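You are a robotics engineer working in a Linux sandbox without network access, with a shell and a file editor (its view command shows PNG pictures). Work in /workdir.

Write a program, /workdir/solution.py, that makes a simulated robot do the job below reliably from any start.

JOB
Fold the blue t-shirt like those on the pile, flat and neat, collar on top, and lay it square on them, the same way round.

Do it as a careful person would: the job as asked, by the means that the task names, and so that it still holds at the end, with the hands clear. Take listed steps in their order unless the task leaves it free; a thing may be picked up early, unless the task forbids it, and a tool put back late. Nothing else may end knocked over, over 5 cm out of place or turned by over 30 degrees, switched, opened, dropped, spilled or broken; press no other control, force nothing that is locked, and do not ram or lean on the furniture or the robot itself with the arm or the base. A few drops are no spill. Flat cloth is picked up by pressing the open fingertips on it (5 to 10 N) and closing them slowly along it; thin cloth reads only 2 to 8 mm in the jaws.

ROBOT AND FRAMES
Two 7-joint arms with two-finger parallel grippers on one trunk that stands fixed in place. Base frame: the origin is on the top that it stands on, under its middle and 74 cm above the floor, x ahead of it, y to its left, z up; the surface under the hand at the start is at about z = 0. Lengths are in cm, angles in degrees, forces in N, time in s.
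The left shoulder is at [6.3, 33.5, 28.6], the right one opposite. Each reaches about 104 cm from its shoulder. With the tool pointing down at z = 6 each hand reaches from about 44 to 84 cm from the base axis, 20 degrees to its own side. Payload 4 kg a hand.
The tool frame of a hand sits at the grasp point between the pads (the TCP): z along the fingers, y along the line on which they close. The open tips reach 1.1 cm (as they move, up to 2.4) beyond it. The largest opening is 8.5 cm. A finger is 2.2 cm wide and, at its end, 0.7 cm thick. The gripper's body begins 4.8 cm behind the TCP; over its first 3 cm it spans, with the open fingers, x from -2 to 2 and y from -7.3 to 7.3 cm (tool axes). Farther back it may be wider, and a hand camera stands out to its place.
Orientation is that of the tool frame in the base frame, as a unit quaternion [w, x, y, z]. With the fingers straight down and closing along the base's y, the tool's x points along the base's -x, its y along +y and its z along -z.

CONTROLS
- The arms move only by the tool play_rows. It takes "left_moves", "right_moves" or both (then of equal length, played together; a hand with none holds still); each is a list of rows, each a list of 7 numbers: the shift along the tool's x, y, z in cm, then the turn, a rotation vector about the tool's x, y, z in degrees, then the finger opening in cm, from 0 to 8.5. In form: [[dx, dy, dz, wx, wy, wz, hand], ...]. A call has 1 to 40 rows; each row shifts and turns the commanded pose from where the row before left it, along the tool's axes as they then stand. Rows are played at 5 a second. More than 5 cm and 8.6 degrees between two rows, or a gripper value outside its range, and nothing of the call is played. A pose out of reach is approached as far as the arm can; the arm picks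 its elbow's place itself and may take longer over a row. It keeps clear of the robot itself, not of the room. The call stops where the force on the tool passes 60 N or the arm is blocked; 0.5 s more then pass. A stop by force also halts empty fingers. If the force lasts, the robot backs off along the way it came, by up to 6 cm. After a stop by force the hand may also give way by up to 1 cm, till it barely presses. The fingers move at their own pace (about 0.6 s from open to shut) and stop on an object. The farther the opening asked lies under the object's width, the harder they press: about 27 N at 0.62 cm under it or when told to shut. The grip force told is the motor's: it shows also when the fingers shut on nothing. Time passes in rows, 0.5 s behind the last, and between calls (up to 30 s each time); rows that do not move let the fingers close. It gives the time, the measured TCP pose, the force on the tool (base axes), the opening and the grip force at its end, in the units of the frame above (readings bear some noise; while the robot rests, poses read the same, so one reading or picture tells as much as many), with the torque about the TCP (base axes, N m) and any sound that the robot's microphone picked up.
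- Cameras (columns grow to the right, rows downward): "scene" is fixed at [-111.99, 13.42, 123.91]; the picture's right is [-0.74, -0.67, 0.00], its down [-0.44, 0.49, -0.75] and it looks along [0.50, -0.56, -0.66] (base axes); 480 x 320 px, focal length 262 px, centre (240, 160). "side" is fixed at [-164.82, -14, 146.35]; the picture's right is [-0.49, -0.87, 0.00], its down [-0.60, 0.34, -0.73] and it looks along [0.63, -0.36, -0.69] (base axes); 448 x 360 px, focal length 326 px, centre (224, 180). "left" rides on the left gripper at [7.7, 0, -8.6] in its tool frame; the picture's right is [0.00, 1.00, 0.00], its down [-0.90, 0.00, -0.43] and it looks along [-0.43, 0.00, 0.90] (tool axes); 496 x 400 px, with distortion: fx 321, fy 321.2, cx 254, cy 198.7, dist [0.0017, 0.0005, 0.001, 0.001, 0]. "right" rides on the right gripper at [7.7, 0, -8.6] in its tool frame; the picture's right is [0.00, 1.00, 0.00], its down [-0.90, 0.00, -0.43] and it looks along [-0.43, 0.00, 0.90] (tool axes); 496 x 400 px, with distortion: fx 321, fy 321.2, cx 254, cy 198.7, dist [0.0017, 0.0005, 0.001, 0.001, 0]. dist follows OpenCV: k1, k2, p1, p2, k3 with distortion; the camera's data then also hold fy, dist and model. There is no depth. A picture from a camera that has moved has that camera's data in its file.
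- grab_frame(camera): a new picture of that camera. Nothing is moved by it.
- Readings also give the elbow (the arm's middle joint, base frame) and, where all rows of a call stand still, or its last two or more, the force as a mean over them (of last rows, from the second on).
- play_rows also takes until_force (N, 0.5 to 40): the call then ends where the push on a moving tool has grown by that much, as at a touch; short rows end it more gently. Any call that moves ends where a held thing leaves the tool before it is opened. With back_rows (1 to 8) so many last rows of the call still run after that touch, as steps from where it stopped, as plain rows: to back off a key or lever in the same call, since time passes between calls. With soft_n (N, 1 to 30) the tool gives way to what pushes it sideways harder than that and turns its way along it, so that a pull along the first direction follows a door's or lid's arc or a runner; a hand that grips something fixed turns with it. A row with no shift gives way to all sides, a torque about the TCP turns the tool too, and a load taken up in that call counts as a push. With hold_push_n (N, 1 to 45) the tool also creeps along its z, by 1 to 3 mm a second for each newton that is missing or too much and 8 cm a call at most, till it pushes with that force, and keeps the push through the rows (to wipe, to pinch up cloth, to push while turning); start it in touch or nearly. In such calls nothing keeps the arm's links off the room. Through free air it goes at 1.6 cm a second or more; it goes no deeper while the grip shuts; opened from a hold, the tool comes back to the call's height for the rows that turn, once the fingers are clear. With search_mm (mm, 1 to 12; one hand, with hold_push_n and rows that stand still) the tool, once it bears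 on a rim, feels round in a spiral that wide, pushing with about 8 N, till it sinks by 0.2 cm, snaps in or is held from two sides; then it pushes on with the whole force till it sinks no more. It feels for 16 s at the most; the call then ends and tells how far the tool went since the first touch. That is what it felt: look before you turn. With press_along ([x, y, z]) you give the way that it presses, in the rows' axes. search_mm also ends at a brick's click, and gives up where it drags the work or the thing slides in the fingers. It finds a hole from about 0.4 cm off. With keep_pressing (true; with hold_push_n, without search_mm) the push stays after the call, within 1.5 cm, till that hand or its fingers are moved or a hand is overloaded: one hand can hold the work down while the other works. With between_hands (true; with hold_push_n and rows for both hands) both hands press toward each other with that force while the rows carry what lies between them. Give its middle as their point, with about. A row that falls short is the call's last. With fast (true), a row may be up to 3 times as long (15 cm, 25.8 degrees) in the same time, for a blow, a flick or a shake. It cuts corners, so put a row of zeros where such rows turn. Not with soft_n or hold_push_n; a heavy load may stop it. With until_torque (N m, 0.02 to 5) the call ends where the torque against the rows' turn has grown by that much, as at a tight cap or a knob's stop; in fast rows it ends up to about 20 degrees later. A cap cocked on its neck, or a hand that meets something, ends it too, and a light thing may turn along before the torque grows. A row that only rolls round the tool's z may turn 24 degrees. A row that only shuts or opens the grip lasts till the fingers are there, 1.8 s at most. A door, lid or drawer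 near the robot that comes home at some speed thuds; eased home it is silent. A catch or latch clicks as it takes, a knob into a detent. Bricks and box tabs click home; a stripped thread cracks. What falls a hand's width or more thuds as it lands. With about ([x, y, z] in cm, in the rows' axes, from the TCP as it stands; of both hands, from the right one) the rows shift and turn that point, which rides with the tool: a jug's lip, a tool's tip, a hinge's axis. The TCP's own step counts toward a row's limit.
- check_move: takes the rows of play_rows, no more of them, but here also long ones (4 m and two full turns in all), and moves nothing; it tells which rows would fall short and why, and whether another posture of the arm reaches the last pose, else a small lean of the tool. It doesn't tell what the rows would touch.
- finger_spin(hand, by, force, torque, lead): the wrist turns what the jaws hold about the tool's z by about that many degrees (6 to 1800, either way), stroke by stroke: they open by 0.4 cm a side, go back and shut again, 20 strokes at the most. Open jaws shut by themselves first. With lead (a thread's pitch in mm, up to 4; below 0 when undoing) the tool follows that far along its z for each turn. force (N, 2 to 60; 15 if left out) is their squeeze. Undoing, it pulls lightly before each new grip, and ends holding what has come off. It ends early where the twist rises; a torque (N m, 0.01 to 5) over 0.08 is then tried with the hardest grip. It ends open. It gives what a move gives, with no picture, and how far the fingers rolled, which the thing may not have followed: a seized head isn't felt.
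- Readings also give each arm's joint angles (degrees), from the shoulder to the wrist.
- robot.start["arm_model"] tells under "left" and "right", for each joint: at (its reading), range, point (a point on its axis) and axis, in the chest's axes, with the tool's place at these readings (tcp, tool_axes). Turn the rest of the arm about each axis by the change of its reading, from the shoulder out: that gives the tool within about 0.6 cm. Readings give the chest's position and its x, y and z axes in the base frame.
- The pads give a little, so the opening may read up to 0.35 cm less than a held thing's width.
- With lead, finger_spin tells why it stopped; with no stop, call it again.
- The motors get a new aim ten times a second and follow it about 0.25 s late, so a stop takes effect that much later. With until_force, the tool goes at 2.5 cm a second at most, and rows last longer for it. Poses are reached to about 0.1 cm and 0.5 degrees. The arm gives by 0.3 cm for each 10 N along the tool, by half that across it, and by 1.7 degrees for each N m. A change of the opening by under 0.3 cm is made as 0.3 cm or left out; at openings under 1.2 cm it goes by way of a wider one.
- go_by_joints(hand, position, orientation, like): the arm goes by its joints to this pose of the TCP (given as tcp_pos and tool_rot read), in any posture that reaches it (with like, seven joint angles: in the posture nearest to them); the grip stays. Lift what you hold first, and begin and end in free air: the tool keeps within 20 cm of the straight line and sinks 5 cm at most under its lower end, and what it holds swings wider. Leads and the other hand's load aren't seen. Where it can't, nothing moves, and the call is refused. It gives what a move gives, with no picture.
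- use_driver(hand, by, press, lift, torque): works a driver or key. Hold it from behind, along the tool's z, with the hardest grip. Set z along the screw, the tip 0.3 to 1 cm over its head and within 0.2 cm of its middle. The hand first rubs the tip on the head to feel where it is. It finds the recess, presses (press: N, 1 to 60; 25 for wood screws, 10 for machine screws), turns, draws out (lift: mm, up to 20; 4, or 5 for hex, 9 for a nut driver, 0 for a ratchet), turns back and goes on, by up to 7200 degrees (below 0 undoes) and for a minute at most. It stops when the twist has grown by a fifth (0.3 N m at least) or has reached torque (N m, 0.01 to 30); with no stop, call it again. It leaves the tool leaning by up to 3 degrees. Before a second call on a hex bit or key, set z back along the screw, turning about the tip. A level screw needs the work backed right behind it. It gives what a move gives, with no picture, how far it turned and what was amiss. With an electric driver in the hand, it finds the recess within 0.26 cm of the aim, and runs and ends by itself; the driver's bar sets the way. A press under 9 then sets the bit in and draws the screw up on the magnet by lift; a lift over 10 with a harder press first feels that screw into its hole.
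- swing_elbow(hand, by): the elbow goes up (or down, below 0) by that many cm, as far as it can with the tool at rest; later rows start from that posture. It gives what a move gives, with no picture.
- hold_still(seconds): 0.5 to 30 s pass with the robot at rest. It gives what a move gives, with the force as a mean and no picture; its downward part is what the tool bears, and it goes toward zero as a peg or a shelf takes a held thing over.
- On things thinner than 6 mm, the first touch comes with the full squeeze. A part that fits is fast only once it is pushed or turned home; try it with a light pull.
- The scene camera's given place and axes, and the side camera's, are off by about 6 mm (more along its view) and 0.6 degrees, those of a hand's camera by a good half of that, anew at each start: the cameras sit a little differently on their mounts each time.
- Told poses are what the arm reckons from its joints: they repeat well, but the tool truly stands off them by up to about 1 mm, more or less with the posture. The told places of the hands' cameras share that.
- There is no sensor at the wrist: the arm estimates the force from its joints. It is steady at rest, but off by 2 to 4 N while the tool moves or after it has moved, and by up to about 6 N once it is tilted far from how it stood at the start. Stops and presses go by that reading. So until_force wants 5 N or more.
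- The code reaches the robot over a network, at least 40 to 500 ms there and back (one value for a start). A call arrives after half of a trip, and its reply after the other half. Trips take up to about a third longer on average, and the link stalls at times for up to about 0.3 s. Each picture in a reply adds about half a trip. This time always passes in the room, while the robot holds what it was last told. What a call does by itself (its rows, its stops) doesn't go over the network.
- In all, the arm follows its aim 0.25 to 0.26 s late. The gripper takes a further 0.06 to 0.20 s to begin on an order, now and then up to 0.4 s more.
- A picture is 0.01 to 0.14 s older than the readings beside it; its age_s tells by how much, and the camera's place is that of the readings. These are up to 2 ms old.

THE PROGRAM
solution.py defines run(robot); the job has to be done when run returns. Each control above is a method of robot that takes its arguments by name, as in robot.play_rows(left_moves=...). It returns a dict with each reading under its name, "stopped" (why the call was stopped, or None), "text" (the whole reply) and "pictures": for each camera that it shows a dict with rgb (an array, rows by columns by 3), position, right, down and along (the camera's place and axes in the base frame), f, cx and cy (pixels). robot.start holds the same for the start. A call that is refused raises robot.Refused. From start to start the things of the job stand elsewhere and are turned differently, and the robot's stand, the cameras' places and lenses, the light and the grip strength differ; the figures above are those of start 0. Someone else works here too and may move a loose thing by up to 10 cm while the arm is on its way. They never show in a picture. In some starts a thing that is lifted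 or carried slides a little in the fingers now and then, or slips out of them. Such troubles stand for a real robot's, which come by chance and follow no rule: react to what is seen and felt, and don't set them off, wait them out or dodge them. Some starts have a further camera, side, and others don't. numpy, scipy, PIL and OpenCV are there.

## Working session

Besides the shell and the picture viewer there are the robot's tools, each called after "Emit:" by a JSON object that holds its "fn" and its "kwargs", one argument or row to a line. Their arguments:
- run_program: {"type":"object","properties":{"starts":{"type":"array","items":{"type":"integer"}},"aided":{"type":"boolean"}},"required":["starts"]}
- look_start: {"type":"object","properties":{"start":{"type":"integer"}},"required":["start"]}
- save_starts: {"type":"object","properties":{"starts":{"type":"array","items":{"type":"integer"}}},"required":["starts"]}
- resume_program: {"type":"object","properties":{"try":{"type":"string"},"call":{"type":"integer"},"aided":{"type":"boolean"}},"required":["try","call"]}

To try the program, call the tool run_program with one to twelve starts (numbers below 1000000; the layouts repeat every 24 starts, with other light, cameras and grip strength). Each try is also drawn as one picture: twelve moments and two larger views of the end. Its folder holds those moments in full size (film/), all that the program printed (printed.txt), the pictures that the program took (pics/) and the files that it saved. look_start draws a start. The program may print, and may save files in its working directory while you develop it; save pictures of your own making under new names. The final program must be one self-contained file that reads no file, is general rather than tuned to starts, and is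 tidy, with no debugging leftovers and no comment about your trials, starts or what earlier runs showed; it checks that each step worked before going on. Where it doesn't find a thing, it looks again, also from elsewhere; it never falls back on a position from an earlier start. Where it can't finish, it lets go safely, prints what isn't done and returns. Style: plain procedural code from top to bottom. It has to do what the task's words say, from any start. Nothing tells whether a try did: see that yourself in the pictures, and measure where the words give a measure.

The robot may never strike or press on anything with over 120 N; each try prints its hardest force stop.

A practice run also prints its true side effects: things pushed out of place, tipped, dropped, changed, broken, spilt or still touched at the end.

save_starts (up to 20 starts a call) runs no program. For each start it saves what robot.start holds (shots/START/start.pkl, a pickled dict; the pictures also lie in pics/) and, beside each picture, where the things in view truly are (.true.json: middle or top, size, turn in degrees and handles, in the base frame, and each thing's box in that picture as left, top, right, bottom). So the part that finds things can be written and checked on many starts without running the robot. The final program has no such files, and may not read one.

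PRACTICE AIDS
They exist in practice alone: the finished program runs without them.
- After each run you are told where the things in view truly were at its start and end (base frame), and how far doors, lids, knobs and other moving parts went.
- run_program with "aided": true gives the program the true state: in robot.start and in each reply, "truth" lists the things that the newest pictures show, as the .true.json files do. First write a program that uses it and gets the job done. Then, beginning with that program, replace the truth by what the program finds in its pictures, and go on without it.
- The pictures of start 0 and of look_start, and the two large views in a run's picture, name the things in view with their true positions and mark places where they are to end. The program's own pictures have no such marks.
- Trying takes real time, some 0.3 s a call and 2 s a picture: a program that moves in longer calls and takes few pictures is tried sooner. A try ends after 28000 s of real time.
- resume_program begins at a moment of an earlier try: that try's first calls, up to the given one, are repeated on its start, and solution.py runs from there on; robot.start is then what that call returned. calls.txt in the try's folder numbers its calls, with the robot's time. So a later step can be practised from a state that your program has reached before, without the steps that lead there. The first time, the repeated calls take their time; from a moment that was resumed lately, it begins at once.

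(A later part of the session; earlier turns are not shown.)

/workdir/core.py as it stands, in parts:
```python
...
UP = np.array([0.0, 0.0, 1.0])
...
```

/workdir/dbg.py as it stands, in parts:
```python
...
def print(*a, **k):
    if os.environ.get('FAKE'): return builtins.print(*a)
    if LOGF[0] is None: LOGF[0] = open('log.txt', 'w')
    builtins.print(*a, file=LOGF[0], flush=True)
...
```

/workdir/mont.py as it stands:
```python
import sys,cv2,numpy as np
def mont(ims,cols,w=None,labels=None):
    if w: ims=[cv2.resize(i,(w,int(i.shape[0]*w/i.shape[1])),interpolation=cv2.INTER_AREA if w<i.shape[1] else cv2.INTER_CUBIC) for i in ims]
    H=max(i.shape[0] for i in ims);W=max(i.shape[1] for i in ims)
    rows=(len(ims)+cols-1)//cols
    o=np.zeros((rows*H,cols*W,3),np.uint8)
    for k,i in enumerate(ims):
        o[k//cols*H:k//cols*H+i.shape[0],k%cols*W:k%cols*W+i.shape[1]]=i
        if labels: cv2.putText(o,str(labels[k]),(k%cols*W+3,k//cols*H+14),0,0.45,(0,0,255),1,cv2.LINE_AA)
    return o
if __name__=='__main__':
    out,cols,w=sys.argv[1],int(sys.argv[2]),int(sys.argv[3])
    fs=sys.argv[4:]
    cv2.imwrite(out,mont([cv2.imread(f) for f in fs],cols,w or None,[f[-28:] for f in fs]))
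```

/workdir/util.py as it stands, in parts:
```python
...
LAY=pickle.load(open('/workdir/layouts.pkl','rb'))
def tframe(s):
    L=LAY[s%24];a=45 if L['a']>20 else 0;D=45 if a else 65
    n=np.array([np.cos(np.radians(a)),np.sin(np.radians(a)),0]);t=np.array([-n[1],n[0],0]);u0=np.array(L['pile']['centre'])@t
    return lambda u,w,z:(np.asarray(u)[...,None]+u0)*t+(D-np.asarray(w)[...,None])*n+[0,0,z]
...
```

View /workdir/v/a.png

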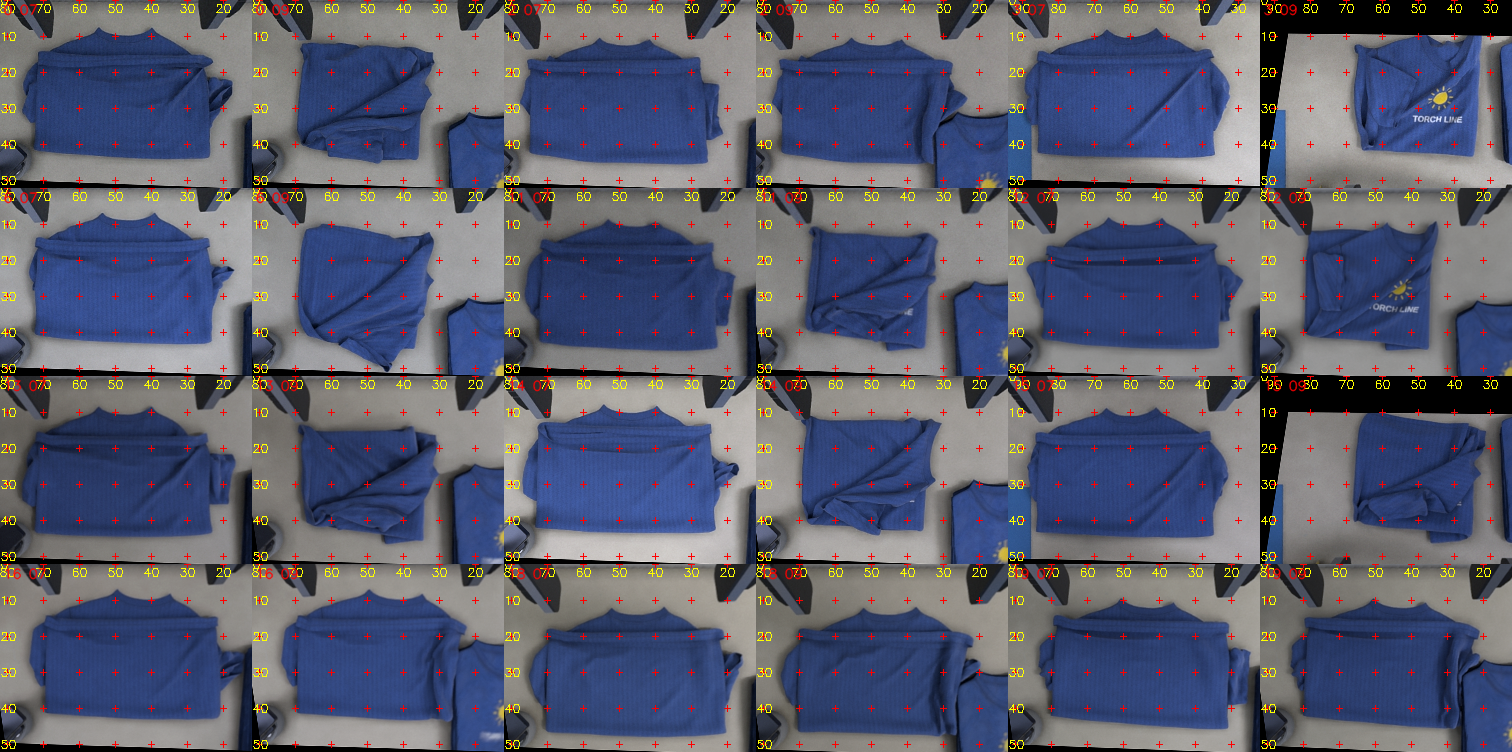

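```bash
cd /workdir && cp job.py job_027.py
sed -n '/^def take_hem/,$p' job_020.py; ls runs | grep -E '^02[02]' | tr '\n' ' '; grep -h '\* ' runs/020_start5/log.txt | cut -c1-160; K=3.6 python3 res.py 020 5 shirt:0 shirt:1
```

```text
020_start1 020_start11 020_start15 020_start17 020_start18 020_start20 020_start22 020_start24 020_start5 020_start6 022_start28 022_start29 022_start30 022_start32 022_start35 022_start36 022_start39 022_start41 022_start42 022_start44 022_start46 022_start47    * pile {'frame': ('F', [-1.0, 30.1], -3.3), 'sun': [0.0, 48.8], 'width': 27.23, 'length': 34.93} 3.89
   * corners [[[46.7, 61.1], 1.25], [[23.5, 52.0], 0.27], [[58.4, 42.4], 0.31]]
   * corner [23.8, 51.7] [23.5, 52.0]
   * wait 15
   * corner [59.0, 42.5] [58.4, 42.4]
   * centre [40.0, 0.0]
   * shirt ('F', [41.5, 23.4], 1.1) -17.92
   * shirt ('F', [41.5, 24.9], 1.2) -18.37
   * length 33.81 13.61
   * offset 6.75 4.25 1.75 1.0
```

View /workdir/v/a.png

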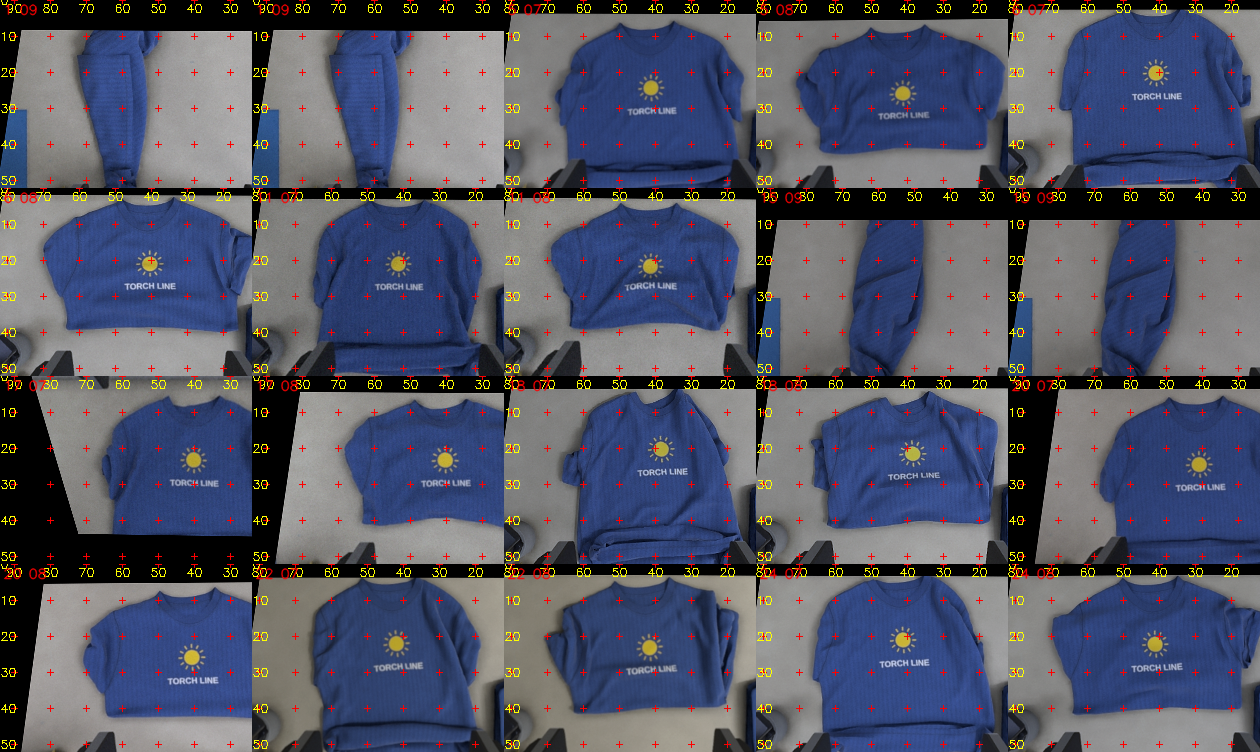

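```bash
cd /workdir && grep -n '^def ' job_022.py | tr '\n' ' '; sed -n '/^def take_corner/,/^def fold_side/p' job_022.py | head -150; head -qn1 runs/022_start*/log.txt | cut -c1-220 | head -12;  K=3.4 python3 res.py 022 6 shirt:0 shirt:1
```

```text
5:def look(targets, height=52.0): 15:def locate_wall(): 26:def pile_in(cams, near, half, top): 32:def on_pile(xy, margin): 38:def unfolded_cloth(view): 44:def locate_pile(cams): 65:def corners_in(cams, near, half): 70:def locate_hem(cams): 86:def holds(hand): 90:def corner_grasp(hand, corner, beside): 96:def take_corner(hand, corner): 117:def easiest(hand, choice, beside=None, room=0.0): 123:def lay_place(): 139:def spread_out(hem): 181:def survey(near, z=0.6): 195:def shirt_frame(near): 208:def side_edge(rim, side, top, bottom): 213:def end_edge(rim): 217:def take_fold(left, right): 225:def fold_hem_under(frame, rim): 246:def lay_by_shoulders(frame, rim): 265:def fold_side_under(frame, rim, side): 281:def lay_on_pile(frame, rim): 330:def slide_home(length, middle, short): 345:def run(robot): def take_corner(hand, corner):
    for _ in range(4):
        beside = state["pose"][other(hand)]
        grasp = corner_grasp(hand, corner, beside)
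        go({hand: level_pose(hand, tip_of(grasp) + 13 * UP, [grasp[5]], beside)}, 8.5)
        seen = corners_in([picture(hand)], corner["tip"], 25)
        if not seen:
            seen = corners_in(look({hand: corner["tip"]}, 42.0), corner["tip"], 25)
            corner = min(seen, key=lambda c: np.linalg.norm(c["tip"] - corner["tip"]), default=corner)
            continue
        before, corner = corner, min(seen, key=lambda c: np.linalg.norm(c["tip"] - corner["tip"]))
        show("corner", corner["tip"], before["tip"])  # dbg
        if np.linalg.norm(corner["tip"] - before["tip"]) < 3:
            grasp[:2] += corner["tip"] - before["tip"]
            pinch({hand: grasp})
            if holds(hand):
                return grasp
            let_go([hand])
    raise Trouble("a corner of the hem was not picked up")


def easiest(hand, choice, beside=None, room=0.0):
    """The least strained of some poses with their costs, and its whole cost."""
    costs = strain(hand, choice[0], beside, room) + choice[1]
    return choice[0][costs.argmin()], costs.min()


def lay_place():
    """Where along the wall the shirt can be spread out, clear of the pile and of the robot."""
    def cost(along):
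        clash = sum(max(0.0, 31 - abs(along_wall(foot) - along)) ** 2
                    for foot in (np.zeros(2), *SHOULDER.values()) if from_wall(foot) < 54)
        for hand, x in (("left", 21.5), ("right", -21.5)):
            upright = np.r_[0, 0, 0, 0, 0, heading(spot(along + x, 47) - SHOULDER[hand][:2]) + 180]
            poses, leaning = loose(spot(along + x, 47, 3), upright, 0, LEVEL)
            clash += (strain(hand, poses) + 6 * leaning).min()
        clash += sum(ridge_pair(spot(along + x, 16), spot(along + x, 38))[1] for x in (-14, 14))
        return clash + 0.3 * max(0.0, first + 42 - along) ** 2 + 0.15 * along

    first = along_wall(state["pile"]["sun"])
    return min(first + np.arange(24, 70, 2.0), key=cost)


def spread_out(hem):
    """Take the hem's corners crosswise, turn the shirt round, hang it out and lay it on its back."""
    pile = state["pile"]
    go({"right": view_pose("right", pile["sun"] - 8 * left_of(state["wall"][0]), 54.0)})
    grasps = {"left": take_corner("left", hem["left"])}
    pivot = hem["right"]["tip"]
    arm = grasps["left"][:2] - pivot
    wanted = moved(corner_grasp("right", hem["right"], None), [0, 0, 10])
    waits = []
    for turn in range(15, 91, 15):
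        tip = np.r_[pivot + 0.85 * np.linalg.norm(arm) * direction(heading(arm) + turn), 11 + turn / 10]
        waits.append(loose(tip, grasps["left"], turn, LEVEL))
        if easiest("left", waits[-1], wanted, 3.0)[1] < 3:
            break
    show("wait", turn)  # dbg
    waits[-1] = (waits[-1][0], waits[-1][1] + strain("left", waits[-1][0], wanted, 3.0))
    travel(plan({"left": [(moved(state["pose"]["left"], [0, 0, 4])[None], 0.0)] + waits}))
    grasps["right"] = take_corner("right", hem["right"])

    centre = lay_place()
    show("centre", spot(centre, 0))  # dbg
    left, right = tips()
    bearing = heading(state["wall"][0]) + wrap(heading(left - right) - heading(state["wall"][0]))
    stations = [(left + 4 * UP, right + 10 * UP, LEVEL)]
    for share in np.arange(1, 7) / 6:
        middle = spot(centre, 22) + (1 - share) ** 2 * ((left + right)[:2] / 2 - spot(centre, 22))
        half = (15 + 4 * share) * direction(bearing + share * (heading(left_of(state["wall"][0])) - bearing))
        height = 14 + 44 * share
        stations.append((np.r_[middle + half, height], np.r_[middle - half, height], LEVEL))

    def level(out, height):
        return spot(centre + span / 2, out, height), spot(centre - span / 2, out, height), LEVEL

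    span = 38.0
    carry(grasps, stations + [level(14, 76)], 5.0, loose)
    span = stretch(9.0) - 0.5
    film()  # dbg
    carry(grasps, [level(*point) for point in ((6, 72), (5, 66), (44, 26), (45, 18), (45, 4))], 4.0, loose)
    let_go()
    return centre


def survey(near, z=0.6):
    """Look down on the shirt with the right hand: its print's frame, and its rim with what is truly rim."""
    for along, out in ((0, 0), (-8, 5), (8, 5)):
        aside = np.r_[spot(max(along_wall(near), along_wall(state["pile"]["sun"]) + 20) + 30, 22, 38), 0, 0, 0]
        aside[5] = heading(aside[:2] - SHOULDER["left"][:2]) + 180
        yaws = heading(state["wall"][0]) + np.array([-180, 0, 180, 360])
        go({"left": aside, "right": view_pose("right", near + spot(along, out) - spot(0, 0), 56.0, yaws, aside)}, 8.5)
        view = top_view([picture("right")], near, 45, z)
        prints = sorted(find_prints(view), key=lambda found: np.linalg.norm(found[0][0] - near))
        if prints and np.linalg.norm(prints[0][0][0] - near) < 20:
            return prints[0][0], *outline(view, prints[0][1])
    raise Trouble("the shirt's print was not found")


def shirt_frame(near):
    """The frame at the collar of the shirt on the table, and its rim in that frame."""
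    frame, rim, real = survey(near)
    rim = rim[real & ~on_pile(rim, 2.5)]
    collar = collar_height(*local(frame, rim).T)
    show("shirt", frame, collar)  # dbg
    if collar is None:
        raise Trouble("the shirt's collar was not found")
    state["sun"] = max(-collar, state.get("sun", 0.0))
    frame = (place(frame, 0, -state["sun"]), frame[1])
    return frame, local(frame, rim)


def side_edge(rim, side, top, bottom):
    x = side * rim[(side * rim[:, 0] > 9) & (rim[:, 1] > top) & (rim[:, 1] < bottom), 0]
    return np.median(x) if len(x) > 4 else None


def end_edge(rim):
    return np.median(rim[(np.abs(rim[:, 0]) < 11) & (rim[:, 1] > 25), 1])


def take_fold(left, right):
    """Pinch a ridge along the line through two points of the cloth."""
    grasps = ridge_pair(left, right)[0]
    go({hand: moved(grasps[hand], [0, 0, 9]) for hand in HANDS}, 4.0)
    pinch(grasps)
    return grasps


def fold_hem_under(frame, rim):
    line = state["pile"]["length"] + 1.7
    left, right = (min(side_edge(rim, side, line - 7, line) or 23.0, 24.0) - 2.7 for side in (1, -1))
    show("sides", left, right)  # dbg
    middle, span = (left - right) / 2, left + right

    def level(y, height, lean=0):
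        return (place(frame, middle + span / 2, y, height), place(frame, middle - span / 2, y, height),
                -lean * frame[1])

    grasps = take_fold(place(frame, left, line), place(frame, -right, line))
    carry(grasps, [level(line - 1.5, 4), level(line - 12.5, 17), level(10, 31), level(6, 40)])
    span = stretch(9.0) - 0.5
    film()  # dbg
    back = 5.0 - from_wall(frame[0])
    carry(grasps, [level(back, 38.5), level(back + 3, 34), level(back + line / 2 + 2, line / 2),
                   level(back + line - 1, 5, 20), level(back + line + 2.5, 1, 30)], 3.5)
    let_go()
    return place(frame, 0, back + 20)


variant {'half': 1, 'hang': 1, 'taut': 6, 'lift': 19, 'short': 4} /workdir/runs/022_start28
variant {'half': 1, 'hang': 1, 'taut': 6, 'lift': 24, 'short': 12} /workdir/runs/022_start29
variant {'half': 2, 'hang': 1, 'taut': 6, 'lift': 24, 'short': 4} /workdir/runs/022_start30
variant {'half': 1, 'hang': 0, 'taut': 6, 'lift': 24, 'short': 8} /workdir/runs/022_start32
variant {'half': 2, 'hang': 1, 'taut': 6, 'lift': 24, 'short': 12} /workdir/runs/022_start35
variant {'half': 1, 'hang': 0, 'taut': 6, 'lift': 24, 'short': 8} /workdir/runs/022_start36
variant {'half': 1, 'hang': 1, 'taut': 8, 'lift': 24, 'short': 4} /workdir/runs/022_start39
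variant {'half': 2, 'hang': 1, 'taut': 6, 'lift': 24, 'short': 4} /workdir/runs/022_start41
variant {'half': 1, 'hang': 1, 'taut': 8, 'lift': 24, 'short': 4} /workdir/runs/022_start42
variant {'half': 1, 'hang': 1, 'taut': 6, 'lift': 24, 'short': 12} /workdir/runs/022_start44
variant {'half': 1, 'hang': 1, 'taut': 6, 'lift': 19, 'short': 12} /workdir/runs/022_start46
variant {'half': 1, 'hang': 1, 'taut': 6, 'lift': 27, 'short': 8} /workdir/runs/022_start47
```

View /workdir/v/a.png

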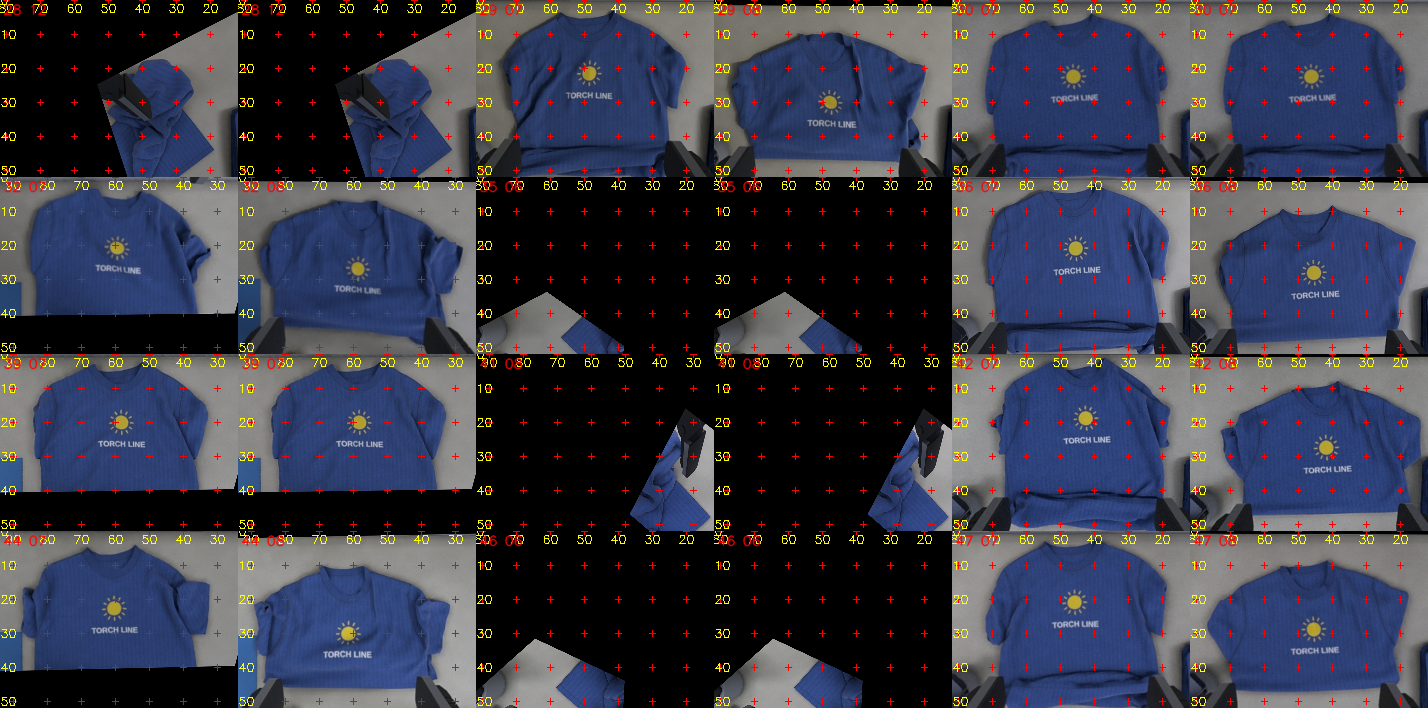

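```bash
cd /workdir && for s in 28 35 41 46 30 39; do echo "== $s"; grep -E 'stopped|Trouble|\* wait|Refused' runs/022_start$s/log.txt | grep -v 'as was asked' | cut -c1-250 | head -4; done; sed -n '/^def corner_grasp/,/^def take_corner/p' job_022.py; python3 - <<'E'
import json
from util import *
for s in range(24):
    tr=[]
    for c in ('scene','side','left','right'):
        try: tr+=json.load(open(f'shots/{s}/pics/000_{c}.true.json'))['things']
        except Exception: pass
    sh=[t for t in tr if t['name']=='blue t-shirt'][0];fr=tframe(s);o=fr(0,0,0)[:2];t=fr(1,0,0)[:2]-o;n=fr(0,1,0)[:2]-o
    f=lambda p:(round(float((np.array(p)[:2]-o)@t)),round(float((np.array(p)[:2]-o)@n)))
    A,B=[np.array(q[:2]) for q in sh['own_corners'][:2]]
    print(s,'AB'[int(LAY[s]['a']>20)],'A',f(A),'B',f(B),'mid',f(sh['centre']),'A-Rbase',round(np.linalg.norm(A-[6,-33])),'B-Rbase',round(np.linalg.norm(B-[6,-33])),'B-pole',round(np.linalg.norm(B)))
E
```

```text
== 28
    raise Trouble("a corner of the hem was not picked up")
<run_path>.Trouble: a corner of the hem was not picked up
== 35
   * wait 15
[466s t=64.8] play stopped in row 13 (left hand): the arm was blocked (upper arm on something outside); the commanded pose is now the measured one l:[71.3, 24.7, 33.8] [-1, -2, 147] Fz-0.2 o8.51 r:[39.3, 27.6, 40.4] [8, 3, 243] Fz0.8 o8.51
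    raise Trouble("a move was stopped: %s" % reply["stopped"])
<run_path>.Trouble: a move was stopped: stopped in row 13 (left hand): the arm was blocked (upper arm on something outside); the commanded pose is now the measured one
== 41
    raise Trouble("a corner of the hem was not picked up")
<run_path>.Trouble: a corner of the hem was not picked up
== 46
   * wait 15
[545s t=74.2] play stopped in row 12 (left hand): the arm was blocked (upper arm on something outside); the commanded pose is now the measured one l:[72.0, 24.4, 35.3] [0, 0, 127] Fz0.8 o8.51 r:[40.8, 27.2, 42.0] [9, 7, 237] Fz-0.3 o8.51
    raise Trouble("a move was stopped: %s" % reply["stopped"])
<run_path>.Trouble: a move was stopped: stopped in row 12 (left hand): the arm was blocked (upper arm on something outside); the commanded pose is now the measured one
== 30
   * wait 15
[819s t=100.0] play stopped in row 29 (left hand): the arm was blocked (upper arm on something outside); the commanded pose is now the measured one l:[64.0, 17.5, 8.3] [-7, -9, 137] Fz-3.4 o0.23 r:[28.5, 16.4, 7.8] [-5, -5, 137] Fz0.6 o0.37
    raise Trouble("a move was stopped: %s" % reply["stopped"])
<run_path>.Trouble: a move was stopped: stopped in row 29 (left hand): the arm was blocked (upper arm on something outside); the commanded pose is now the measured one
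== 39
   * wait 15
[636s t=80.5] play stopped in row 4 (left hand): the held thing left the tool; the commanded pose is now the measured one l:[78.3, 33.6, 10.5] [1, 18, 88] Fz0.5 o0.0 r:[39.5, 34.9, 10.4] [0, -18, 268] Fz1.3 o0.24
    raise Trouble("a move was stopped: %s" % reply["stopped"])
<run_path>.Trouble: a move was stopped: stopped in row 4 (left hand): the held thing left the tool; the commanded pose is now the measured one
def corner_grasp(hand, corner, beside):
    """A grasp just inside a corner, from which the wrist can turn half way round."""
    tip = np.r_[corner["tip"] + 2.8 * (corner["back"] + corner["ahead"]), 0]
    return level_pose(hand, tip, np.arange(-120, 400, 10), beside, 100.0)


def take_corner(hand, corner):
0 B A (22, 46) B (59, 48) mid (41, 36) A-Rbase 35 B-Rbase 17 B-pole 21
1 A A (24, 50) B (61, 42) mid (41, 36) A-Rbase 9 B-Rbase 39 B-pole 23
2 B A (20, 45) B (57, 46) mid (39, 34) A-Rbase 41 B-Rbase 18 B-pole 27
3 A A (22, 46) B (58, 45) mid (40, 34) A-Rbase 14 B-Rbase 35 B-pole 20
4 B A (19, 44) B (56, 44) mid (38, 33) A-Rbase 42 B-Rbase 20 B-pole 28
5 B A (24, 53) B (59, 43) mid (39, 38) A-Rbase 33 B-Rbase 21 B-pole 24
6 B A (22, 42) B (59, 45) mid (42, 33) A-Rbase 37 B-Rbase 20 B-pole 20
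7 B A (21, 46) B (57, 52) mid (41, 38) A-Rbase 21 B-Rbase 29 B-pole 7
8 A A (26, 47) B (63, 49) mid (45, 37) A-Rbase 12 B-Rbase 38 B-pole 16
9 B A (23, 47) B (60, 46) mid (42, 36) A-Rbase 37 B-Rbase 18 B-pole 24
10 A A (25, 46) B (62, 48) mid (45, 36) A-Rbase 13 B-Rbase 38 B-pole 17
11 B A (21, 51) B (58, 47) mid (39, 38) A-Rbase 33 B-Rbase 18 B-pole 22
12 B A (22, 46) B (59, 48) mid (41, 36) A-Rbase 34 B-Rbase 18 B-pole 20
13 B A (22, 47) B (59, 45) mid (41, 35) A-Rbase 33 B-Rbase 20 B-pole 20
14 B A (20, 49) B (57, 48) mid (39, 38) A-Rbase 35 B-Rbase 17 B-pole 22
15 A A (22, 43) B (59, 47) mid (42, 35) A-Rbase 16 B-Rbase 35 B-pole 18
16 B A (22, 48) B (59, 44) mid (40, 35) A-Rbase 33 B-Rbase 21 B-pole 19
17 A A (25, 48) B (62, 51) mid (45, 39) A-Rbase 11 B-Rbase 37 B-pole 14
18 B A (21, 46) B (58, 46) mid (40, 35) A-Rbase 35 B-Rbase 19 B-pole 20
19 B A (20, 50) B (57, 50) mid (39, 39) A-Rbase 34 B-Rbase 16 B-pole 21
20 A A (22, 45) B (59, 44) mid (41, 34) A-Rbase 15 B-Rbase 36 B-pole 21
21 A A (23, 44) B (60, 47) mid (42, 35) A-Rbase 15 B-Rbase 36 B-pole 18
22 B A (22, 47) B (59, 46) mid (41, 35) A-Rbase 34 B-Rbase 20 B-pole 20
23 B A (22, 50) B (58, 46) mid (39, 37) A-Rbase 33 B-Rbase 19 B-pole 21
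```

```bash
cd /workdir && wc -l *.py *.sh
```

```text
   280 core.py
   207 core_old.py
    87 dbg.py
    34 dry.py
    71 e1.py
    33 e2.py
    24 e3.py
    37 e4.py
    21 e5.py
    18 e6.py
    21 e7.py
    17 e8.py
     8 e9.py
   362 e_push.py
    52 fake.py
    11 fk.py
    18 fl.py
    22 hmap.py
    34 ik.py
   346 job.py
   271 job_020.py
   362 job_022.py
   393 job_023.py
   394 job_024.py
   351 job_025.py
   346 job_027.py
    26 kin.py
     8 lay.py
   114 lib0.py
    14 mont.py
   468 motion.py
   334 motion_020.py
   392 motion_022.py
   413 motion_023.py
   458 motion_025.py
   243 motion_old.py
     6 opt.py
     6 orth.py
    26 res.py
    16 show.py
  1187 solution.py
    12 t1.py
    10 t2.py
    16 t3.py
    17 t4.py
    11 t5.py
    16 t6.py
    12 t7.py
    16 t8.py
    41 util.py
    14 var.py
    31 walltest.py
    27 xl.py
     3 dd.sh
     2 go.sh
     2 mk.sh
  7761 total
```

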